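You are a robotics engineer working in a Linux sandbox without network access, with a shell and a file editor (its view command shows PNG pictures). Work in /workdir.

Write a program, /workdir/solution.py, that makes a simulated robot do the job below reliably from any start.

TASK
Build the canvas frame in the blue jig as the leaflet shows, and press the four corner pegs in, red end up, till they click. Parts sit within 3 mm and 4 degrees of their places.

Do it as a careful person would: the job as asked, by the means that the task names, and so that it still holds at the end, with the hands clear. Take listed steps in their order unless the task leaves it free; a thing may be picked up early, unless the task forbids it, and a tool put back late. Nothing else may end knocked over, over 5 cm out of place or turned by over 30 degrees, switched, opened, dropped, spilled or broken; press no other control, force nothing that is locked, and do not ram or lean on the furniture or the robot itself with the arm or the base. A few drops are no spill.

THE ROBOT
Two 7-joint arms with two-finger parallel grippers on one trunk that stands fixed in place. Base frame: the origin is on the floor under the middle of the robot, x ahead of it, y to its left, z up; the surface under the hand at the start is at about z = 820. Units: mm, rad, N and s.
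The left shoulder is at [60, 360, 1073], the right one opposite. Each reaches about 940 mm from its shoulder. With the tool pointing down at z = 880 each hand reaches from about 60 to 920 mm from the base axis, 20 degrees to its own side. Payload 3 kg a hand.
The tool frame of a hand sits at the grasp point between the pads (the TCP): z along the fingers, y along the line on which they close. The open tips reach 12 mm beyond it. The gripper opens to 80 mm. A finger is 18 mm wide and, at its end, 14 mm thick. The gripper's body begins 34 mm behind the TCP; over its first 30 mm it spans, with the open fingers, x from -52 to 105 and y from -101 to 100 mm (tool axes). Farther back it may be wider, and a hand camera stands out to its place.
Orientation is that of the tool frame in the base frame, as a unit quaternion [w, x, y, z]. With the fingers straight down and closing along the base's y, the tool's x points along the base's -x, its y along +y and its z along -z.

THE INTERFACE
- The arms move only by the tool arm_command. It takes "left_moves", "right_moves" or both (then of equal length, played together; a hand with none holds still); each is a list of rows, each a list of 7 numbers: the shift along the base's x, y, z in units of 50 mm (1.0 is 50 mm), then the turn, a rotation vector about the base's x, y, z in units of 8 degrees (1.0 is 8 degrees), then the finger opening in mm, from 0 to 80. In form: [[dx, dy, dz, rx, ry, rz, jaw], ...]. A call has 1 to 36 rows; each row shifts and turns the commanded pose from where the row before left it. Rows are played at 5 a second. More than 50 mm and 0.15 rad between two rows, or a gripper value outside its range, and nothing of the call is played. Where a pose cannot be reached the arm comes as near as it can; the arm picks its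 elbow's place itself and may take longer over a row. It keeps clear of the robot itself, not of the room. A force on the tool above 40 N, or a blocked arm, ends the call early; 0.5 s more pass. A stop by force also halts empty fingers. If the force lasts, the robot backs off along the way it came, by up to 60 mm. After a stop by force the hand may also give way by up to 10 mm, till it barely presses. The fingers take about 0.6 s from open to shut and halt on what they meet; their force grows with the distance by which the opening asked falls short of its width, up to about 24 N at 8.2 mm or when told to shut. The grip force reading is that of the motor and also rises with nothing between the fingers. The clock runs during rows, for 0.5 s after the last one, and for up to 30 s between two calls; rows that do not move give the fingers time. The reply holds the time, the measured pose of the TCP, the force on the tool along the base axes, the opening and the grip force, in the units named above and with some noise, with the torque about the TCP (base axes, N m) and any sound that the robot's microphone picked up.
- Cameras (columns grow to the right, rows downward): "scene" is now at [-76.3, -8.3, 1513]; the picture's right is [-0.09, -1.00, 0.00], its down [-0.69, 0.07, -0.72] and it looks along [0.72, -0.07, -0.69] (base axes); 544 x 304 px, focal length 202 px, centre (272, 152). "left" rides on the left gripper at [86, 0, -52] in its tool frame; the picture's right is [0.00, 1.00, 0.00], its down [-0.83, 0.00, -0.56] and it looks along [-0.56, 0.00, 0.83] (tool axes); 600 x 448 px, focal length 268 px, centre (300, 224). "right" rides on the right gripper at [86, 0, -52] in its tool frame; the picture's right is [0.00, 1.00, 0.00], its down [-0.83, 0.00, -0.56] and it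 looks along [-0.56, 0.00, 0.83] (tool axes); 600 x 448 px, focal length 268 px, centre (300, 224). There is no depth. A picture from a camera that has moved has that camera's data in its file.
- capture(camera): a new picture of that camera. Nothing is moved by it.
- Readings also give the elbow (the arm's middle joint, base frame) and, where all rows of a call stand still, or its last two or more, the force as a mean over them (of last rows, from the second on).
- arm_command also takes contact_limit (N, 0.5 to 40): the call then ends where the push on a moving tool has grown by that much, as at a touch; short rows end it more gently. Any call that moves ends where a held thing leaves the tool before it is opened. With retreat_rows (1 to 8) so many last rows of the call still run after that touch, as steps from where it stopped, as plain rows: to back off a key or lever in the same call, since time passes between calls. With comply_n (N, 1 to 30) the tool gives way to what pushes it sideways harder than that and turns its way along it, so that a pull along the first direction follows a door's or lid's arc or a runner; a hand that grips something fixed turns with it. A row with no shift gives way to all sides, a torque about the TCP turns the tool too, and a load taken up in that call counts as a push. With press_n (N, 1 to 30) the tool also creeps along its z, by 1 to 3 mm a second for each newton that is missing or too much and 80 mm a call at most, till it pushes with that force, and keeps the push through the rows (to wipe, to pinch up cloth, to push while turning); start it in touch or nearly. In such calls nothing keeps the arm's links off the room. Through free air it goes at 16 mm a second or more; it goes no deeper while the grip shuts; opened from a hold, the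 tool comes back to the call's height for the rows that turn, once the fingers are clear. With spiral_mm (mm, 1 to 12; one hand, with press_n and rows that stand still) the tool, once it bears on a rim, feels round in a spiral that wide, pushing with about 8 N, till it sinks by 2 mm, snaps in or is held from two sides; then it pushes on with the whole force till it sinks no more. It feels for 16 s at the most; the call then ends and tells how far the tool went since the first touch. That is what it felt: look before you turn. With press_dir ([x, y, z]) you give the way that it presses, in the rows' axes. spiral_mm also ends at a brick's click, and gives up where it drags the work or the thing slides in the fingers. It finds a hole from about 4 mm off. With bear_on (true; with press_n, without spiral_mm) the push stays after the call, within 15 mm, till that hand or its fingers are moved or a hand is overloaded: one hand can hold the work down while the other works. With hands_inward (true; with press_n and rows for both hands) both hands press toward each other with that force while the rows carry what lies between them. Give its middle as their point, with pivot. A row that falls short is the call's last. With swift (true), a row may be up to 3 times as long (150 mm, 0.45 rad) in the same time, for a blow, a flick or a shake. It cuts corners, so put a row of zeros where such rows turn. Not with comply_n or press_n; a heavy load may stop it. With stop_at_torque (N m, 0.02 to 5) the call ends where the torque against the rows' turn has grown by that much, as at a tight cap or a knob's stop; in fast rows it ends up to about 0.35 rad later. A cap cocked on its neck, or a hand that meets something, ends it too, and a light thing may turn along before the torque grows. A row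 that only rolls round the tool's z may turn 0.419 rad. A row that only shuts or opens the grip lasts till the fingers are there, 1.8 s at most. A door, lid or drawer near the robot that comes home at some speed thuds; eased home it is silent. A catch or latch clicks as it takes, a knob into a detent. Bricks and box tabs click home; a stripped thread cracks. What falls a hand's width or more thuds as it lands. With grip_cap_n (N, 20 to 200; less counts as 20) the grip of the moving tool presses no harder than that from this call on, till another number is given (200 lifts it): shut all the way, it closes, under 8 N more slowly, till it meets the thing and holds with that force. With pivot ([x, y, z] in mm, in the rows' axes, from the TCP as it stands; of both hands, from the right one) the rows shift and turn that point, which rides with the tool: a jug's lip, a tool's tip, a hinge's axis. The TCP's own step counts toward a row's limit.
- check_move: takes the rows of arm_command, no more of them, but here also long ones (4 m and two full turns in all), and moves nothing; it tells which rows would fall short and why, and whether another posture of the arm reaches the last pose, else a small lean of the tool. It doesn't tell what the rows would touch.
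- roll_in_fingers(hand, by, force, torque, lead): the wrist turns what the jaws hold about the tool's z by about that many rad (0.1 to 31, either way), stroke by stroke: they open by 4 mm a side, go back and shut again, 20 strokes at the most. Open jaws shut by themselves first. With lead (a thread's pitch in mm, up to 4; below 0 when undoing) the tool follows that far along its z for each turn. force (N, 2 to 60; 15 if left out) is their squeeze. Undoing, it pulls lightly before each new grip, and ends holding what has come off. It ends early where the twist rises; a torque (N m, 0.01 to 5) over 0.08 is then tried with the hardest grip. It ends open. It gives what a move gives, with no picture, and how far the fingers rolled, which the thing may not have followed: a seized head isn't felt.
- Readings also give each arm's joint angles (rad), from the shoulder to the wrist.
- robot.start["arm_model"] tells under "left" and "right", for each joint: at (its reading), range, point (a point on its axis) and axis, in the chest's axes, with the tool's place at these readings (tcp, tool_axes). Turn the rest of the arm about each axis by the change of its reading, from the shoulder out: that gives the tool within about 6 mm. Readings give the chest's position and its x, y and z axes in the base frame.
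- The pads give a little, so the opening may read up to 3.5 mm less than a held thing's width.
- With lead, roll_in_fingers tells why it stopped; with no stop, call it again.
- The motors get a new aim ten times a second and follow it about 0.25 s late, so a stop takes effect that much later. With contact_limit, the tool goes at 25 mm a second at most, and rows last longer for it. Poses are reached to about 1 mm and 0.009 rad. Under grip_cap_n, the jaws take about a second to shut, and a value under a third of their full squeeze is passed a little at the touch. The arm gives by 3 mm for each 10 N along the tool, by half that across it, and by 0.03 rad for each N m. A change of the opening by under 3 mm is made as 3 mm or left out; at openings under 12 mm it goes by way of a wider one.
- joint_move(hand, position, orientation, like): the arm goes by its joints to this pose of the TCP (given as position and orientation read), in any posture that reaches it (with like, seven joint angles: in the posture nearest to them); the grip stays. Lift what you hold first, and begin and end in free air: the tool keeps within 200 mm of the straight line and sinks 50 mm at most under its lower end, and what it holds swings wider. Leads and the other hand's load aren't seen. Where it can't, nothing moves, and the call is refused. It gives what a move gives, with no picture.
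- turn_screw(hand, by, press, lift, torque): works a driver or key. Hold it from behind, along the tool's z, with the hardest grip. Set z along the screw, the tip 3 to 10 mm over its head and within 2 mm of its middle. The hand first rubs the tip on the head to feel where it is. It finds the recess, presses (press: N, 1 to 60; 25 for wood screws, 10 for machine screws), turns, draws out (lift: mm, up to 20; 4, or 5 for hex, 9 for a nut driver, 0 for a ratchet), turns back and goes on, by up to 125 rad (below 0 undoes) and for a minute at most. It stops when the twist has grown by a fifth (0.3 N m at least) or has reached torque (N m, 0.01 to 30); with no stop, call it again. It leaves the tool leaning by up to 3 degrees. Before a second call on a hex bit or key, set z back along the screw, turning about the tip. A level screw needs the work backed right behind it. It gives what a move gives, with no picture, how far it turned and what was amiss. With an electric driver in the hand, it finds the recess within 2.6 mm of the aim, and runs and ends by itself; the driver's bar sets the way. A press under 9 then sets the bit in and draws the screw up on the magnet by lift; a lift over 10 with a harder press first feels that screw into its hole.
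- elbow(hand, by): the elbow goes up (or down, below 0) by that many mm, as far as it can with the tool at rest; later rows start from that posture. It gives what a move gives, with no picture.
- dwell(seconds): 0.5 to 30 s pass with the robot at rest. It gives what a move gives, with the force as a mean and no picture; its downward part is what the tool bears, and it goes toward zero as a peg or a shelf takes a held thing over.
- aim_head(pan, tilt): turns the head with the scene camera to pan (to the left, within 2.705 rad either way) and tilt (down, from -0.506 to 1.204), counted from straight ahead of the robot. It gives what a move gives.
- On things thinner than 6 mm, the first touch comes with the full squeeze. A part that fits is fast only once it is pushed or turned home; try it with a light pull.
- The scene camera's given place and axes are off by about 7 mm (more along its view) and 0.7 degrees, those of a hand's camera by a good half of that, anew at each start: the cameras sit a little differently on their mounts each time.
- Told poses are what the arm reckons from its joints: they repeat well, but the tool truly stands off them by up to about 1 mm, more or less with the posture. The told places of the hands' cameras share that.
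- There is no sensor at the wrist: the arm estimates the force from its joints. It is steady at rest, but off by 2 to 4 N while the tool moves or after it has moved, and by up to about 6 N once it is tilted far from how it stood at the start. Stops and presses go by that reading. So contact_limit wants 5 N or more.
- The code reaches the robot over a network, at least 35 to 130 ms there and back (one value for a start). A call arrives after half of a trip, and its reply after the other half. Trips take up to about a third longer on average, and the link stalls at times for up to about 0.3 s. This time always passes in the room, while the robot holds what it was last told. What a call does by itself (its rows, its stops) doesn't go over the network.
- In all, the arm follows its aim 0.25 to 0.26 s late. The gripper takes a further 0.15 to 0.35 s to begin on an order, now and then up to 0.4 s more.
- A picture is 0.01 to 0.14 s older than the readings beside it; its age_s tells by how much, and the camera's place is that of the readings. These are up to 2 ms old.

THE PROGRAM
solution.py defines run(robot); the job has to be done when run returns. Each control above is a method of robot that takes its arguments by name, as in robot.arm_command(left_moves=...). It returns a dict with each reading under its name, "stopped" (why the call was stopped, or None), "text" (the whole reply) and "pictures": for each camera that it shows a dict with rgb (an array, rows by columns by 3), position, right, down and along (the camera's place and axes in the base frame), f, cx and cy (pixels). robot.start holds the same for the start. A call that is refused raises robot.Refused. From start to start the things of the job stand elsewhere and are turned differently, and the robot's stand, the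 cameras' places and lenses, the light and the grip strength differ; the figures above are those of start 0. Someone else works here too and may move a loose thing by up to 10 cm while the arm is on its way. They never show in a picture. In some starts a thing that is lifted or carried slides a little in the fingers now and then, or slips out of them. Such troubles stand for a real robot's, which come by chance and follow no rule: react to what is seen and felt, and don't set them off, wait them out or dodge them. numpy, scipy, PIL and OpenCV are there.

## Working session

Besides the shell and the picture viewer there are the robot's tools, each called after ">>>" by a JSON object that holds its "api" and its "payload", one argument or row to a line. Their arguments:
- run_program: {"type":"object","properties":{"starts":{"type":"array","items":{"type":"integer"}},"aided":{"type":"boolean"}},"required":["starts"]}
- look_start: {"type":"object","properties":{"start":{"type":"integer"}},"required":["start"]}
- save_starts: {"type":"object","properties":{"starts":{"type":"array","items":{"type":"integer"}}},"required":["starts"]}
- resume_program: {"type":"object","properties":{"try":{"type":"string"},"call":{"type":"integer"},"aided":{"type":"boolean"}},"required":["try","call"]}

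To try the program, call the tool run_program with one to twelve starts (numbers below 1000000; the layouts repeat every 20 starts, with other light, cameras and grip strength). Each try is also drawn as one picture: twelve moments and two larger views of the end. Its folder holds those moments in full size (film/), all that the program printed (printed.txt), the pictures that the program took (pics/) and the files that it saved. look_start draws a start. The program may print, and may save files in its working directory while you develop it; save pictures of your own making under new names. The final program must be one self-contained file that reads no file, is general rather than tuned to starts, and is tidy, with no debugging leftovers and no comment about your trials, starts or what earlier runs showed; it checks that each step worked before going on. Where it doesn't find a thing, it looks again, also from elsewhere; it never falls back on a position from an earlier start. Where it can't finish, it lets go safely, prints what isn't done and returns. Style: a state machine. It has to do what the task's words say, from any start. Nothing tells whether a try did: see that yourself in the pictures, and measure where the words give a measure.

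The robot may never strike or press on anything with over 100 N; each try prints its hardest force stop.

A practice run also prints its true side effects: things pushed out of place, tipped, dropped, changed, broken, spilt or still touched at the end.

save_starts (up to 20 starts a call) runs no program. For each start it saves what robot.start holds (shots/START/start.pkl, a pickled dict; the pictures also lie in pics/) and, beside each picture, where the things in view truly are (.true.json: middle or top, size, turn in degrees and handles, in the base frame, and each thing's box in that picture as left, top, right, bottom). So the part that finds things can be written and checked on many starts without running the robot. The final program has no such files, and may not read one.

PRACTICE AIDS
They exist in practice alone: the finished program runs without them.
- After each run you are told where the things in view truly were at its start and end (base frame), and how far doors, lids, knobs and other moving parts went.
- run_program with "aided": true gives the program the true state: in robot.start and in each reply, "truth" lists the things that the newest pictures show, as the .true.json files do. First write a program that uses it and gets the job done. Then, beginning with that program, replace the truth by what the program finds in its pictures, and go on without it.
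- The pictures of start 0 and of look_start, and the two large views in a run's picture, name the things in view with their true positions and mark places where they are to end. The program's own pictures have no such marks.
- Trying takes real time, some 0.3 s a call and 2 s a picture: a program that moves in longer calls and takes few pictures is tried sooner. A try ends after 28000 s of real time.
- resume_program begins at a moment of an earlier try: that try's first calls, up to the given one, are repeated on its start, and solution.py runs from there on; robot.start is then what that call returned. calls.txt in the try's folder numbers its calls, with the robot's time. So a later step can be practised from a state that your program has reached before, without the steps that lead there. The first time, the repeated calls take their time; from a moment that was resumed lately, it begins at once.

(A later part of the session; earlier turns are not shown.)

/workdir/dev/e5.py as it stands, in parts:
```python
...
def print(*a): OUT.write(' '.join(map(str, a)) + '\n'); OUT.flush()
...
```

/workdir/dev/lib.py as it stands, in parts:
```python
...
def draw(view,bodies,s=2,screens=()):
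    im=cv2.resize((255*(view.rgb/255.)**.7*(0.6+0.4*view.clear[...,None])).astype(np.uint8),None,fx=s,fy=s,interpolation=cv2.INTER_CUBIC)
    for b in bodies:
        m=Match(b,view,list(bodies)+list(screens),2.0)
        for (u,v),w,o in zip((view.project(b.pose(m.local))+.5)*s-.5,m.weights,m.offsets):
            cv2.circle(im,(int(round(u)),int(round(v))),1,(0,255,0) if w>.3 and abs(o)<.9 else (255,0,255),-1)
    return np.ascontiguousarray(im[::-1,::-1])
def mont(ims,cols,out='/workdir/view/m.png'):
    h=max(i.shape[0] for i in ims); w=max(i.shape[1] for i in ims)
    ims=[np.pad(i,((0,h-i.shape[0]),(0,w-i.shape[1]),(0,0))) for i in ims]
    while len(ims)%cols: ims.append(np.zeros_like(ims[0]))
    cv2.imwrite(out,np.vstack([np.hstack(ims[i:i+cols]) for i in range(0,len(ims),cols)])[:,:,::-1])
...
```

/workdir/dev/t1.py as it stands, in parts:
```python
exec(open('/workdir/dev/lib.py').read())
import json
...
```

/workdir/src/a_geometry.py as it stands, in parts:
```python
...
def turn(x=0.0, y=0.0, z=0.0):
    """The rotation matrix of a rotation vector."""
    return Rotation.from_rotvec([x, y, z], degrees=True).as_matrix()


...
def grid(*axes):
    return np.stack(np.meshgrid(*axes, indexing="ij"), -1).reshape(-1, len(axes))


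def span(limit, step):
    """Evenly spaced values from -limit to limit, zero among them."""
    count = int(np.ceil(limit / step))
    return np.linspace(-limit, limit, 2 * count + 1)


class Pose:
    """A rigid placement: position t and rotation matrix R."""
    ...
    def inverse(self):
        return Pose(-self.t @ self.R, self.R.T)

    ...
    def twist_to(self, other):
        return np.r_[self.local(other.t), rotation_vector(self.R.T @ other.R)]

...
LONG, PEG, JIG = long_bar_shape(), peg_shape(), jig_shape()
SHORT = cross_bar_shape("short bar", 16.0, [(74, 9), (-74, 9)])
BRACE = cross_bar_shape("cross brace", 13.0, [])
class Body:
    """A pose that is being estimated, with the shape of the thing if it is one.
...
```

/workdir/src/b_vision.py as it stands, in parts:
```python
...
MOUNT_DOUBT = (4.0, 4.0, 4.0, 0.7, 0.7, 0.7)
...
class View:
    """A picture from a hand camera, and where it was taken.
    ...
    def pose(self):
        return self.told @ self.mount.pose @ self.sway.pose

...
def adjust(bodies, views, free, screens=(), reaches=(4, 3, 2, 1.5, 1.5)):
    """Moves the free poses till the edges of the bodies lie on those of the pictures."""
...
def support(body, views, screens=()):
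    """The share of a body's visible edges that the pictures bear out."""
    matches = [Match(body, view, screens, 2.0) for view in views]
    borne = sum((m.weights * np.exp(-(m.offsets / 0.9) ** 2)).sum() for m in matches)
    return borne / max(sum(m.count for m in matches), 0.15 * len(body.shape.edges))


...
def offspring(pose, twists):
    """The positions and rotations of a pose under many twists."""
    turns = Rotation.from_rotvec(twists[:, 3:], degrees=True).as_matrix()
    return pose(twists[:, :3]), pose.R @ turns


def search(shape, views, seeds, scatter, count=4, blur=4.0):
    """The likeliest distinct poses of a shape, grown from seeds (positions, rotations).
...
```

>>> {"api": "run_program", "payload": {
  "starts": [0,3,5,11,15,19],
  "aided": true
}}

```text
start 0: the program ran to its end; ended at 93 s after 74 calls; force stops 0; side effects: none; picture: runs/008_start0/film.png
truly, at the start (base frame, mm): squaring jig middle [621.0, -50.0, 855.0], turned -90.0 degrees; long frame bar middle [543.0, 218.0, 855.0], turned -90.0 degrees; short frame bar middle [621.0, -240.0, 855.0], turned 0.0 degrees; long frame bar middle [618.0, 218.0, 855.0], turned -90.0 degrees; short frame bar middle [621.0, -390.0, 855.0], turned 0.0 degrees; cross brace middle [621.0, -315.0, 855.0], turned 0.0 degrees; corner peg middle [701.0, 295.0, 860.0], turned -90.0 degrees; corner peg middle [701.0, 243.0, 860.0], turned -90.0 degrees; corner peg middle [701.0, 191.0, 860.0], turned -90.0 degrees; corner peg middle [701.0, 139.0, 860.0], turned -90.0 degrees; filbert brush middle [948.0, 203.0, 964.0], turned 126.0 degrees; muller middle [773.0, 335.0, 872.0], turned -90.0 degrees; round brush middle [938.0, 165.0, 934.0], turned -162.0 degrees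; glaze cup middle [843.0, 245.0, 863.0], turned -90.0 degrees; rinsing jar middle [843.0, 135.0, 870.0], turned -90.0 degrees; tube cap middle [634.0, 371.0, 841.0], turned 91.0 degrees
truly, at the end (base frame, mm): squaring jig middle [621.0, -50.0, 855.0], turned -90.0 degrees; long frame bar middle [543.0, 218.0, 855.0], turned -90.0 degrees; short frame bar middle [621.0, -240.0, 855.0], turned 0.0 degrees; long frame bar middle [618.0, 218.0, 855.0], turned -90.0 degrees; short frame bar middle [621.0, -390.0, 855.0], turned 0.0 degrees; cross brace middle [621.0, -315.0, 855.0], turned 0.0 degrees; corner peg middle [701.0, 295.0, 860.0], turned -90.0 degrees; corner peg middle [701.0, 243.0, 860.0], turned -90.0 degrees; corner peg middle [701.0, 191.0, 860.0], turned -90.0 degrees; corner peg middle [701.0, 139.0, 860.0], turned -90.0 degrees; paint tube middle [538.0, 442.0, 831.0], turned 91.0 degrees; sponge middle [573.0, -525.0, 838.0]; paint tube middle [586.0, 442.0, 831.0], turned 91.0 degrees; paint tube middle [634.0, 442.0, 831.0], turned 91.0 degrees; tube cap middle [634.0, 371.0, 841.0], turned 91.0 degrees; paint rag middle [571.0, -648.0, 821.0], its own corners [[503.0, -574.0, 821.0], [499.0, -712.0, 821.0], [637.0, -720.0, 821.0], [640.0, -582.0, 821.0]], 100% lying open
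truly, parts that move: studio bench spare tubes drawer slides from 0 (shut) to 523 (open) mm: 0 at the start, 0 to 0 on the way, 0 at the end; hair dryer power switch turns from 0 (shut) to 50 (open) degrees: -0 at the start, -0 to -0 on the way, -0 at the end

start 3: the program ran to its end; ended at 89 s after 74 calls; force stops 0; side effects: none; picture: runs/008_start3/film.png
truly, at the start (base frame, mm): squaring jig middle [571.0, -100.0, 855.0], turned -90.0 degrees; long frame bar middle [493.0, 168.0, 855.0], turned -90.0 degrees; short frame bar middle [571.0, -290.0, 855.0], turned 0.0 degrees; long frame bar middle [568.0, 168.0, 855.0], turned -90.0 degrees; short frame bar middle [571.0, -440.0, 855.0], turned 0.0 degrees; cross brace middle [571.0, -365.0, 855.0], turned 0.0 degrees; corner peg middle [651.0, 245.0, 860.0], turned -90.0 degrees; corner peg middle [651.0, 193.0, 860.0], turned -90.0 degrees; corner peg middle [651.0, 141.0, 860.0], turned -90.0 degrees; corner peg middle [651.0, 89.0, 860.0], turned -90.0 degrees; canvas frame leaflet middle [778.0, -207.0, 963.0], turned -92.0 degrees; sponge middle [523.0, -575.0, 838.0]; tube cap middle [536.0, 321.0, 841.0], turned 91.0 degrees; tube cap middle [488.0, 321.0, 841.0], turned 91.0 degrees; tube cap middle [584.0, 321.0, 841.0], turned 91.0 degrees; frame parts board middle [571.0, -100.0, 837.0], turned -90.0 degrees
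truly, at the end (base frame, mm): squaring jig middle [571.0, -100.0, 855.0], turned -90.0 degrees; long frame bar middle [493.0, 168.0, 855.0], turned -90.0 degrees; short frame bar middle [571.0, -290.0, 855.0], turned 0.0 degrees; long frame bar middle [568.0, 168.0, 855.0], turned -90.0 degrees; short frame bar middle [571.0, -440.0, 855.0], turned 0.0 degrees; cross brace middle [571.0, -365.0, 855.0], turned 0.0 degrees; corner peg middle [651.0, 245.0, 860.0], turned -90.0 degrees; corner peg middle [651.0, 193.0, 860.0], turned -90.0 degrees; corner peg middle [651.0, 141.0, 860.0], turned -90.0 degrees; paint tube middle [488.0, 392.0, 831.0], turned 91.0 degrees; sponge middle [523.0, -575.0, 838.0]; paint tube middle [536.0, 392.0, 831.0], turned 91.0 degrees; paint tube middle [584.0, 392.0, 831.0], turned 91.0 degrees; tube cap middle [584.0, 321.0, 841.0], turned 91.0 degrees; paint dish middle [663.0, 525.0, 830.0], turned -90.0 degrees; paint rag middle [521.0, -698.0, 821.0], its own corners [[453.0, -624.0, 821.0], [449.0, -762.0, 821.0], [587.0, -770.0, 821.0], [590.0, -632.0, 821.0]], 100% lying open
truly, parts that move: hair dryer power switch turns from 0 (shut) to 50 (open) degrees: -0 at the start, -0 to -0 on the way, -0 at the end; brush washer start button slides from 0 (shut) to 4 (open) mm: -0 at the start, -0 to -0 on the way, -0 at the end

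start 5: the program ran to its end; ended at 94 s after 76 calls; force stops 0; side effects: none; picture: runs/008_start5/film.png
truly, at the start (base frame, mm): squaring jig middle [621.0, -150.0, 855.0], turned -90.0 degrees; long frame bar middle [543.0, 118.0, 855.0], turned -90.0 degrees; short frame bar middle [621.0, -340.0, 855.0], turned 0.0 degrees; long frame bar middle [618.0, 118.0, 855.0], turned -90.0 degrees; short frame bar middle [621.0, -490.0, 855.0], turned 0.0 degrees; cross brace middle [621.0, -415.0, 855.0], turned 0.0 degrees; corner peg middle [701.0, 195.0, 860.0], turned -90.0 degrees; corner peg middle [701.0, 143.0, 860.0], turned -90.0 degrees; corner peg middle [701.0, 91.0, 860.0], turned -90.0 degrees; corner peg middle [701.0, 39.0, 860.0], turned -90.0 degrees; tube cap middle [634.0, 271.0, 841.0], turned 91.0 degrees; muller middle [773.0, 235.0, 872.0], turned -90.0 degrees; tube cap middle [586.0, 271.0, 841.0], turned 91.0 degrees; filbert brush middle [948.0, 103.0, 964.0], turned 126.0 degrees; tube cap middle [538.0, 271.0, 841.0], turned 91.0 degrees; medium bottle pump middle [960.0, 235.0, 983.0], slid to -0.0 (shut 0.0, open 14.0)
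truly, at the end (base frame, mm): squaring jig middle [621.0, -150.0, 855.0], turned -90.0 degrees; long frame bar middle [543.0, 118.0, 855.0], turned -90.0 degrees; short frame bar middle [621.0, -340.0, 855.0], turned 0.0 degrees; long frame bar middle [618.0, 118.0, 855.0], turned -90.0 degrees; short frame bar middle [621.0, -490.0, 855.0], turned 0.0 degrees; cross brace middle [621.0, -415.0, 855.0], turned 0.0 degrees; corner peg middle [701.0, 195.0, 860.0], turned -90.0 degrees; corner peg middle [701.0, 143.0, 860.0], turned -90.0 degrees; corner peg middle [701.0, 91.0, 860.0], turned -90.0 degrees; paint tube middle [538.0, 342.0, 831.0], turned 91.0 degrees; sponge middle [573.0, -625.0, 838.0]; paint tube middle [586.0, 342.0, 831.0], turned 91.0 degrees; paint tube middle [634.0, 342.0, 831.0], turned 91.0 degrees; tube cap middle [634.0, 271.0, 841.0], turned 91.0 degrees; paint rag middle [571.0, -748.0, 821.0], its own corners [[503.0, -674.0, 821.0], [499.0, -812.0, 821.0], [637.0, -820.0, 821.0], [640.0, -682.0, 821.0]], 100% lying open; frame parts board middle [621.0, -150.0, 837.0], turned -90.0 degrees
truly, parts that move: medium bottle pump slides from 0 (shut) to 14 (open) mm: -0 at the start, -0 to -0 on the way, -0 at the end

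start 11: the program ran to its end; ended at 91 s after 74 calls; force stops 0; side effects: none; picture: runs/008_start11/film.png
truly, at the start (base frame, mm): squaring jig middle [571.0, -50.0, 855.0], turned -90.0 degrees; long frame bar middle [493.0, 218.0, 855.0], turned -90.0 degrees; short frame bar middle [571.0, -240.0, 855.0], turned 0.0 degrees; long frame bar middle [568.0, 218.0, 855.0], turned -90.0 degrees; short frame bar middle [571.0, -390.0, 855.0], turned 0.0 degrees; cross brace middle [571.0, -315.0, 855.0], turned 0.0 degrees; corner peg middle [651.0, 295.0, 860.0], turned -90.0 degrees; corner peg middle [651.0, 243.0, 860.0], turned -90.0 degrees; corner peg middle [651.0, 191.0, 860.0], turned -90.0 degrees; corner peg middle [651.0, 139.0, 860.0], turned -90.0 degrees; tube cap middle [584.0, 371.0, 841.0], turned 91.0 degrees; tube cap middle [536.0, 371.0, 841.0], turned 91.0 degrees; muller middle [723.0, 335.0, 872.0], turned -90.0 degrees; tube cap middle [488.0, 371.0, 841.0], turned 91.0 degrees; glaze cup middle [793.0, 245.0, 863.0], turned -90.0 degrees; paint tube middle [584.0, 442.0, 831.0], turned 91.0 degrees
truly, at the end (base frame, mm): squaring jig middle [571.0, -50.0, 855.0], turned -90.0 degrees; long frame bar middle [493.0, 218.0, 855.0], turned -90.0 degrees; short frame bar middle [571.0, -240.0, 855.0], turned 0.0 degrees; long frame bar middle [568.0, 218.0, 855.0], turned -90.0 degrees; short frame bar middle [571.0, -390.0, 855.0], turned 0.0 degrees; cross brace middle [571.0, -315.0, 855.0], turned 0.0 degrees; corner peg middle [651.0, 295.0, 860.0], turned -90.0 degrees; corner peg middle [651.0, 243.0, 860.0], turned -90.0 degrees; corner peg middle [651.0, 191.0, 860.0], turned -90.0 degrees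; corner peg middle [651.0, 139.0, 860.0], turned -90.0 degrees; paint tube middle [488.0, 442.0, 831.0], turned 91.0 degrees; sponge middle [523.0, -525.0, 838.0]; tube cap middle [488.0, 371.0, 841.0], turned 91.0 degrees; paint tube middle [536.0, 442.0, 831.0], turned 91.0 degrees; tube cap middle [536.0, 371.0, 841.0], turned 91.0 degrees; paint tube middle [584.0, 442.0, 831.0], turned 91.0 degrees

start 15: the program ran to its end; ended at 92 s after 76 calls; force stops 0; side effects: none; picture: runs/008_start15/film.png
truly, at the start (base frame, mm): squaring jig middle [671.0, 50.0, 855.0], turned -90.0 degrees; long frame bar middle [593.0, 318.0, 855.0], turned -90.0 degrees; short frame bar middle [671.0, -140.0, 855.0], turned 0.0 degrees; long frame bar middle [668.0, 318.0, 855.0], turned -90.0 degrees; short frame bar middle [671.0, -290.0, 855.0], turned 0.0 degrees; cross brace middle [671.0, -215.0, 855.0], turned 0.0 degrees; corner peg middle [751.0, 395.0, 860.0], turned -90.0 degrees; corner peg middle [751.0, 343.0, 860.0], turned -90.0 degrees; corner peg middle [751.0, 291.0, 860.0], turned -90.0 degrees; corner peg middle [751.0, 239.0, 860.0], turned -90.0 degrees; tube cap middle [588.0, 471.0, 841.0], turned 91.0 degrees; tube cap middle [636.0, 471.0, 841.0], turned 91.0 degrees; canvas frame leaflet middle [887.0, -76.0, 963.0], turned -91.0 degrees; tube cap middle [684.0, 471.0, 841.0], turned 91.0 degrees; frame parts board middle [671.0, 50.0, 837.0], turned -90.0 degrees; sponge middle [623.0, -425.0, 838.0]
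truly, at the end (base frame, mm): squaring jig middle [671.0, 50.0, 855.0], turned -90.0 degrees; short frame bar middle [671.0, -140.0, 855.0], turned 0.0 degrees; long frame bar middle [668.0, 318.0, 855.0], turned -90.0 degrees; short frame bar middle [671.0, -290.0, 855.0], turned 0.0 degrees; cross brace middle [671.0, -215.0, 855.0], turned 0.0 degrees; corner peg middle [751.0, 395.0, 860.0], turned -90.0 degrees; corner peg middle [751.0, 343.0, 860.0], turned -90.0 degrees; corner peg middle [751.0, 291.0, 860.0], turned -90.0 degrees; sponge middle [623.0, -425.0, 838.0]; paint rag middle [621.0, -548.0, 821.0], its own corners [[553.0, -474.0, 821.0], [549.0, -612.0, 821.0], [687.0, -620.0, 821.0], [690.0, -482.0, 821.0]], 100% lying open; tube cap middle [684.0, 471.0, 841.0], turned 91.0 degrees; paint tube middle [684.0, 542.0, 831.0], turned 91.0 degrees; studio bench spare tubes drawer middle [633.0, -428.0, 659.0], slid to 0.0 (shut 0.0, open 523.0); muller middle [823.0, 435.0, 872.0], turned -90.0 degrees; hair dryer power switch middle [834.0, -527.0, 884.0], turned to -0.0 degrees (shut 0.0, open 50.0)
truly, parts that move: studio bench spare tubes drawer slides from 0 (shut) to 523 (open) mm: 0 at the start, 0 to 0 on the way, 0 at the end; hair dryer power switch turns from 0 (shut) to 50 (open) degrees: -0 at the start, -0 to -0 on the way, -0 at the end; brush washer start button slides from 0 (shut) to 4 (open) mm: -0 at the start, -0 to -0 on the way, -0 at the end; studio bench pastels drawer slides from 0 (shut) to 523 (open) mm: 0 at the start, 0 to 0 on the way, 0 at the end

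start 19: the program ran to its end; ended at 88 s after 74 calls; force stops 0; side effects: none; picture: runs/008_start19/film.png
truly, at the start (base frame, mm): squaring jig middle [571.0, 50.0, 855.0], turned -90.0 degrees; long frame bar middle [493.0, 318.0, 855.0], turned -90.0 degrees; short frame bar middle [571.0, -140.0, 855.0], turned 0.0 degrees; long frame bar middle [568.0, 318.0, 855.0], turned -90.0 degrees; short frame bar middle [571.0, -290.0, 855.0], turned 0.0 degrees; cross brace middle [571.0, -215.0, 855.0], turned 0.0 degrees; corner peg middle [651.0, 395.0, 860.0], turned -90.0 degrees; corner peg middle [651.0, 343.0, 860.0], turned -90.0 degrees; corner peg middle [651.0, 291.0, 860.0], turned -90.0 degrees; corner peg middle [651.0, 239.0, 860.0], turned -90.0 degrees; canvas frame leaflet middle [803.0, -106.0, 963.0], turned -90.0 degrees; tube cap middle [536.0, 471.0, 841.0], turned 91.0 degrees; tube cap middle [488.0, 471.0, 841.0], turned 91.0 degrees; tube cap middle [584.0, 471.0, 841.0], turned 91.0 degrees; frame parts board middle [571.0, 50.0, 837.0], turned -90.0 degrees; muller middle [723.0, 435.0, 872.0], turned -90.0 degrees
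truly, at the end (base frame, mm): squaring jig middle [571.0, 50.0, 855.0], turned -90.0 degrees; long frame bar middle [493.0, 318.0, 855.0], turned -90.0 degrees; short frame bar middle [571.0, -140.0, 855.0], turned 0.0 degrees; long frame bar middle [568.0, 318.0, 855.0], turned -90.0 degrees; short frame bar middle [571.0, -290.0, 855.0], turned 0.0 degrees; cross brace middle [571.0, -215.0, 855.0], turned 0.0 degrees; corner peg middle [651.0, 395.0, 860.0], turned -90.0 degrees; corner peg middle [651.0, 343.0, 860.0], turned -90.0 degrees; corner peg middle [651.0, 291.0, 860.0], turned -90.0 degrees; corner peg middle [651.0, 239.0, 860.0], turned -90.0 degrees; paint tube middle [488.0, 542.0, 831.0], turned 91.0 degrees; sponge middle [523.0, -425.0, 838.0]; paint tube middle [536.0, 542.0, 831.0], turned 91.0 degrees; paint rag middle [521.0, -548.0, 821.0], its own corners [[453.0, -474.0, 821.0], [449.0, -612.0, 821.0], [587.0, -620.0, 821.0], [590.0, -482.0, 821.0]], 100% lying open; tube cap middle [584.0, 471.0, 841.0], turned 91.0 degrees; paint tube middle [584.0, 542.0, 831.0], turned 91.0 degrees
truly, parts that move: hair dryer power switch turns from 0 (shut) to 50 (open) degrees: -0 at the start, -0 to -0 on the way, -0 at the end; studio bench spare tubes drawer slides from 0 (shut) to 523 (open) mm: 0 at the start, 0 to 0 on the way, 0 at the end
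```

```bash
cd /workdir && cat runs/008_start0/out.txt | head -30; cat >> dev/lib.py <<'E'
def load(run):
    L=pickle.load(open(f'/workdir/runs/{run}/log.pkl','rb'))
    mounts={}
    for l in L:
        if l['hand'] not in mounts: mounts[l['hand']]=Body(None,Pose(*l['mount']),MOUNT_DOUBT)
    return L,mounts
def mkview(l,mount=None):
    if mount is None: mount=Body(None,Pose(*l['mount']),None)
    return View(l['pic'],Pose(*l['tool']),l['opening'],mount)
def jig_truth(L):
    for l in L:
        for t in l['truth']:
            if 'jig' in t['name']: return np.array(t['centre'])*[1,1,0]+[0,0,852]
E
cat > dev/t2.py <<'E'
exec(open('/workdir/dev/lib.py').read())
def calibrate(jig,views,mounts):
    for v in views:
        seeds=offspring(jig.pose,np.c_[grid(span(10,3),span(10,3),span(8,4)),np.zeros((405,3))])
        seen=Body(JIG,search(JIG,[v],seeds,np.array([2,2,2,.5,.5,.5]),1)[0],(3,3,3,1,1,1))
        adjust([seen],[v],[seen],reaches=(3,2,1.5))
        v.sway.pose=v.pose.inverse()@jig.pose@seen.pose.inverse()@v.pose
    adjust([jig],views,[jig]+mounts+[v.sway for v in views],reaches=(2,2,1.5,1.5))
sel=eval(sys.argv[1])
for run in sorted(glob.glob('runs/008*')):
    L,M=load(run[5:]); J=jig_truth(L); t0=time.time()
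    views=[]
    for h in M:
        c=[l for l in L if l['hand']==h and l['tag'].startswith('cal')]
        views+=[mkview(c[i],M[h]) for i in sel]
    jig=Body(JIG,Pose(J+[4,-3,5],turn(z=.4)),(10,10,10,.05,.05,2))
    calibrate(jig,views,list(M.values()))
    print(run[9:],'jig',Pose(J).twist_to(jig.pose),'sup',np.array([support(jig,[v]) for v in views]),round(time.time()-t0,1))
    print('    sway rms',np.std([Pose().twist_to(v.sway.pose) for v in views],0),'mount',*[m.prior.twist_to(m.pose) for m in M.values()])
    for m in M.values(): m.doubt=None
    E=[]
    for h,items in(('left',[(LONG,-3,268,90),(LONG,-78,268,90),(PEG,80,189,0),(PEG,80,345,0)]),('right',[(SHORT,0,-190,0),(BRACE,0,-265,0),(SHORT,0,-340,0)])):
        for l,(sh,x,y,yaw) in zip([l for l in L if l['hand']==h and l['tag']=='hover'],items):
            v=mkview(l,M[h]); true=Pose(J+(x,y,3 if sh is not PEG else 8),turn(z=yaw))
            b=Body(sh,true,(3,3,2,1,1,2) if sh is not PEG else (3,3,.3,1,1,.01)); adjust([b],[v],[b]); e=b.pose.t-true.t
            E.append(f"{sh.name[:2]}{e.round(1)}{support(b,[v]):.2f}")
    print('   ',*E)
E
python3 dev/t2.py "[0,1,2,3,4,5,6,7,8,9]"
```

```text
[10] left True [ 0.6 -0.4 -0.7  0.1  0.   0. ]
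[13] left True [ 0.3 -0.1  0.5 -0.2 -0.4  0.1]
[17] left True [ 0.1 -0.6  0.7  0.2  0.4 -0.2]
[20] left True [ 0.1 -0.2 -0.7 -0.3 -0.4  0.2]
[22] left True [-0.1 -0.6  0.5  0.2  0.3 -0.3]
[24] left True [ 0.5  0.6 -0.1 -0.1 -0.   0.1]
[27] left True [-0.2 -0.3  0.2 -0.   0.   0. ]
[28] left True [ 0.4  0.3 -0.6  0.1  0.   0.1]
[30] left True [ 0.1 -0.3 -0.3  0.1  0.   0.1]
[32] left True [-0.7 -0.2  0.2 -0.2  0.  -0.5]
[55] right True [ 1.  -0.4 -0.1  0.   0.   0.1]
[58] right True [-0.3 -0.4  0.2 -0.1 -0.1 -0.3]
[62] right True [-0.2  0.2  0.3  0.2 -0.2  0.1]
[64] right True [ 0.2  0.7 -0.1  0.   0.  -0.2]
[67] right True [ 0.  -0.2 -0.2 -0.1 -0.1  0.2]
[69] right True [-0.4  0.1 -0.6 -0.1  0.1  0. ]
[71] right True [ 0.5  0.8  0.9 -0.  -0.1 -0.1]
[73] right True [-0.5 -0.   0.  -0.1  0.2  0.1]
[75] right True [ 0.3 -0.3 -0.6  0.5 -0.2 -0.2]
[76] right True [ 0.5  0.7 -0.1 -0.1  0.1  0.3]
start0 jig [-0.5   0.57 -2.05  0.01 -0.    0.29] sup [0.68 0.73 0.71 0.77 0.51 0.71 0.66 0.74 0.48 0.61 0.74 0.75 0.73 0.78 0.52 0.73 0.7  0.82 0.67 0.61] 2.5
    sway rms [0.27 0.34 0.59 0.05 0.04 0.02] mount [ 3.69  0.4  -4.16  0.04 -0.03 -0.03] [ 3.34 -1.62 -5.34  0.3   0.29 -0.49]
    lo[-0.5  0.7 -1.8]0.67 lo[-0.2  0.7 -1.7]0.76 pe[-2.3  0.7 -0. ]0.48 pe[-1.9  1.  -0. ]0.45 sh[ 0.   0.6 -2.2]0.90 cr[ 0.   0.5 -1.8]0.93 sh[ 0.3  0.5 -1.8]0.93
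start11 jig [-0.72 -0.23 -2.34 -0.    0.02 -0.21] sup [0.76 0.75 0.83 0.8  0.56 0.8  0.74 0.51 0.76 0.55 0.72 0.76 0.71 0.74 0.55 0.75 0.7  0.45 0.58 0.67] 2.2
    sway rms [0.24 0.34 0.61 0.06 0.04 0.03] mount [ 5.47 -1.98  5.17 -0.12 -0.17  0.82] [ 2.24  1.98 -1.93 -0.08 -0.08  0.52]
    lo[-0.6 -0.1 -2. ]0.69 lo[-0.3 -0.1 -2.4]0.81 pe[-1.8 -0.3 -0.1]0.57 pe[-1.9 -0.1 -0.1]0.52 sh[ 0.1  0.1 -1.2]0.77 cr[-0.1 -0.2 -1.1]0.82 sh[ 0.1 -0.2 -1.7]0.79
start15 jig [-0.45  0.34 -2.16 -0.01 -0.01  0.09] sup [0.72 0.74 0.78 0.79 0.53 0.76 0.71 0.68 0.73 0.6  0.66 0.71 0.66 0.73 0.51 0.7  0.65 0.65 0.59 0.59] 2.2
    sway rms [0.24 0.3  0.43 0.05 0.03 0.02] mount [ 3.9   0.14  1.77 -0.14 -0.19 -0.56] [-3.63  0.58  3.28 -0.28 -0.1   0.44]
    lo[-0.3  0.5 -2. ]0.79 lo[ 0.1  0.5 -2.3]0.81 pe[-1.1  0.4 -0. ]0.55 pe[-1.9  0.3 -0. ]0.46 sh[-0.4  0.2 -1.6]0.89 cr[-0.2  0.4 -0.5]0.85 sh[-0.1  0.4 -1.4]0.89
start19 jig [-1.49 -0.34 -1.89  0.03 -0.01 -0.31] sup [0.41 0.74 0.76 0.82 0.55 0.28 0.39 0.28 0.37 0.56 0.73 0.77 0.78 0.82 0.58 0.75 0.74 0.75 0.58 0.65] 2.2
    sway rms [0.84 1.35 2.02 0.2  0.12 0.08] mount [ 3.13  1.74 -8.01 -0.39 -0.14  0.61] [-0.45  6.17 -5.19  0.14  0.1   0.33]
    lo[ 1.8 -0.7 -3.7]0.77 lo[ 1.6 -0.8 -3.5]0.80 pe[-1.4 -0.8 -0. ]0.49 pe[-1.4 -0.3 -0. ]0.55 sh[-1.  -0.3 -1.7]0.81 cr[-0.8 -0.2 -0.9]0.84 sh[-0.8 -0.4 -1.7]0.89
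start3 jig [-0.37 -0.25 -2.78 -0.02  0.01  0.42] sup [0.68 0.6  0.68 0.71 0.48 0.7  0.63 0.59 0.62 0.51 0.73 0.76 0.75 0.79 0.52 0.31 0.71 0.63 0.75 0.53] 2.1
    sway rms [0.28 1.12 1.04 0.16 0.04 0.04] mount [ 1.73 -6.2   6.79  0.03  0.18 -0.28] [ 0.65 -7.87  1.54 -0.24  0.45 -0.49]
    lo[ 0.3  0.2 -2.8]0.69 lo[ 0.3 -0.1 -2.5]0.78 pe[-0.6  0.5 -0. ]0.24 pe[-0.2  0.1 -0. ]0.34 sh[ 0.5 -0.1 -2.4]0.96 cr[ 0.5 -0.2 -2.4]0.94 sh[ 0.7 -0.5 -2.8]0.93
start5 jig [-0.26 -0.1  -2.36  0.01  0.01 -0.42] sup [0.71 0.68 0.73 0.69 0.48 0.72 0.67 0.61 0.58 0.47 0.76 0.78 0.76 0.8  0.56 0.75 0.73 0.63 0.55 0.66] 2.2
    sway rms [0.25 0.34 0.65 0.06 0.04 0.03] mount [ 2.14 -1.09  6.11  0.13 -0.26  0.36] [ 0.49  5.76 -2.95  0.03 -0.65  0.41]
    lo[-0.4  0.2 -2.2]0.72 lo[-0.1 -0.  -2.4]0.74 pe[-1.  -0.2 -0. ]0.42 pe[ 0.4  0.1 -0. ]0.45 sh[-0.   0.2 -2.3]0.94 cr[ 0.  -0.  -1.9]0.93 sh[-0.1 -0.  -2. ]0.93
```

```bash
cd /workdir && cat > dev/t3.py <<'E'
exec(open('/workdir/dev/lib.py').read())
def lock(jig,v,r):
    seeds=offspring(jig.pose,(lambda g:np.c_[g,0*g])(grid(span(r,3),span(r,3),span(r,4))))
    best=None
    for p in search(JIG,[v],seeds,np.array([2,2,2,.5,.5,.5]),3):
        seen=Body(JIG,p,(3,3,3,1,1,1)); adjust([seen],[v],[seen],reaches=(3,2,1.5)); s=support(seen,[v])
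        if best is None or s>best[0]: best=s,seen
    v.sway.pose=v.sway.pose@v.pose.inverse()@jig.pose@best[1].pose.inverse()@v.pose
    return best[0]
A={}
for run in sorted(glob.glob('runs/008*')):
    L,M=load(run[5:]); J=jig_truth(L); t0=time.time()
    views=[mkview(l,M[l['hand']]) for l in L if l['tag'].startswith('cal')]
    jig=Body(JIG,Pose(J),(.01,.01,.01,.01,.01,.01))
    s=[lock(jig,v,15) for v in views]
    adjust([jig],views,list(M.values())+[v.sway for v in views],reaches=(2,2,1.5,1.5))
    print(run[9:],np.array(s).min(),np.array([support(jig,[v]) for v in views]).min(),*[m.prior.twist_to(m.pose) for m in M.values()])
    A[run]=[np.r_[v.pose.R@Pose().twist_to(v.sway.pose)[:3],v.pose.R@Pose().twist_to(v.sway.pose)[3:]] for v in views]
A=np.array(list(A.values()))
for l,m,s in zip([l for l in L if l['tag'].startswith('cal')],A.mean(0),A.std(0)): print(l['hand'][0],l['tag'].ljust(12),m,s)
E
python3 dev/t3.py
```

```text
start0 0.3679874230181796 0.5066462107655951 [ 3.66  1.77 -5.78  0.02 -0.19  0.2 ] [ 3.31  0.01 -6.76  0.34  0.13 -0.26]
start11 0.3745889860979694 0.5361211702417724 [ 5.4  -0.12  3.6  -0.1  -0.06  0.65] [ 2.13  3.47 -3.77 -0.12  0.03  0.36]
start15 0.3440216952327261 0.5079786129433166 [ 3.75  1.74  0.25 -0.12 -0.24 -0.48] [-3.78  2.21  1.77 -0.25 -0.16  0.51]
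start19 0.3542418168065229 0.5420421931439384 [  3.45   2.61 -11.97  -0.35   0.11   0.38] [-0.54  8.4  -5.99  0.15  0.24  0.06]
start3 0.38732525640171234 0.46881835384883297 [ 2.58 -4.35  4.72  0.02 -0.03  0.07] [ 1.57 -6.68 -1.19 -0.14  0.22 -0.12]
start5 0.3824817030919638 0.46566699021672653 [ 1.64  0.15  4.19  0.1  -0.05  0.01] [ 0.03  7.16 -4.95  0.02 -0.44  0.06]
l cal0,0,0     [-0.12  0.02 -0.14 -0.01 -0.03  0.01] [0.26 0.09 0.08 0.01 0.02 0.02]
l cal0,0,-60   [-0.22  0.18  0.16  0.01 -0.02 -0.03] [0.2  0.23 0.1  0.03 0.03 0.01]
l cal0,0,45    [-0.03 -0.27  0.01 -0.    0.    0.03] [0.21 0.14 0.14 0.01 0.02 0.01]
l cal0,25,0    [-0.4   0.04  0.31 -0.   -0.05 -0.01] [0.14 0.07 0.21 0.01 0.02 0.01]
l cal0,-15,0   [ 1.93  0.01 -0.21 -0.    0.04 -0.02] [0.13 0.1  0.1  0.01 0.02 0.02]
l cal20,0,0    [-0.09  0.06  0.1  -0.01 -0.02 -0.  ] [0.19 0.09 0.13 0.02 0.03 0.01]
l cal-20,0,0   [-0.11 -0.11 -0.04 -0.01 -0.01 -0.  ] [0.2  0.05 0.14 0.02 0.03 0.01]
l cal0,0,0     [-0.35 -0.01  0.54  0.02 -0.    0.01] [0.2  0.08 0.13 0.02 0.02 0.01]
l cal0,0,0     [-0.23 -0.   -0.01 -0.01  0.    0.02] [1.15 0.16 0.56 0.04 0.02 0.01]
l cal0,0,0     [0.06 0.22 0.03 0.   0.06 0.  ] [0.1  0.1  0.12 0.02 0.02 0.01]
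r cal0,0,0     [-0.14  0.02 -0.18 -0.01 -0.03 -0.01] [0.1  0.05 0.06 0.02 0.02 0.01]
r cal0,0,-60   [-0.17 -0.27  0.06 -0.02 -0.02  0.02] [0.17 0.27 0.15 0.01 0.02 0.01]
r cal0,0,45    [-0.05  0.2   0.01  0.01 -0.02 -0.02] [0.22 0.06 0.1  0.02 0.03 0.01]
r cal0,25,0    [-0.43  0.05  0.27 -0.   -0.07 -0.01] [0.18 0.11 0.07 0.02 0.01 0.03]
r cal0,-15,0   [ 1.83  0.02 -0.23  0.01  0.05  0.  ] [0.14 0.05 0.13 0.02 0.02 0.02]
r cal20,0,0    [-0.27 -0.05  0.18 -0.01 -0.02 -0.01] [0.14 0.13 0.06 0.01 0.01 0.02]
r cal-20,0,0   [-0.18  0.01 -0.04  0.    0.    0.02] [0.22 0.1  0.15 0.01 0.03 0.02]
r cal0,0,0     [-0.16  0.04  0.58  0.02  0.03  0.01] [0.26 0.04 0.11 0.02 0.04 0.02]
r cal0,0,0     [ 0.03 -0.11 -0.06 -0.01 -0.01 -0.03] [0.56 0.1  0.33 0.01 0.   0.01]
r cal0,0,0     [ 0.02 -0.16  0.11 -0.01  0.06  0.01] [0.19 0.08 0.08 0.02 0.02 0.02]
```

```bash
cd /workdir && cat > dev/t4.py <<'E'
exec(open('/workdir/dev/t3.py').read().split("A={}")[0])
L,M=load('008_start11'); J=jig_truth(L)
views=[mkview(l,M[l['hand']]) for l in L if l['tag'].startswith('cal') and l['hand']=='right']
jig=Body(JIG,Pose(J),(.01,.01,.01,.01,.01,.01))
s=[lock(jig,v,15) for v in views]
adjust([jig],views,[M['right']]+[v.sway for v in views],reaches=(2,2,1.5,1.5))
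a=draw(views[4],[jig],3); views[4].sway.pose=Pose(); b=draw(views[4],[jig],3)
mont([a[650:1344,:],draw(views[0],[jig],3)[400:1300]],1)
E
python3 dev/t4.py
```

```text
(no output)
```

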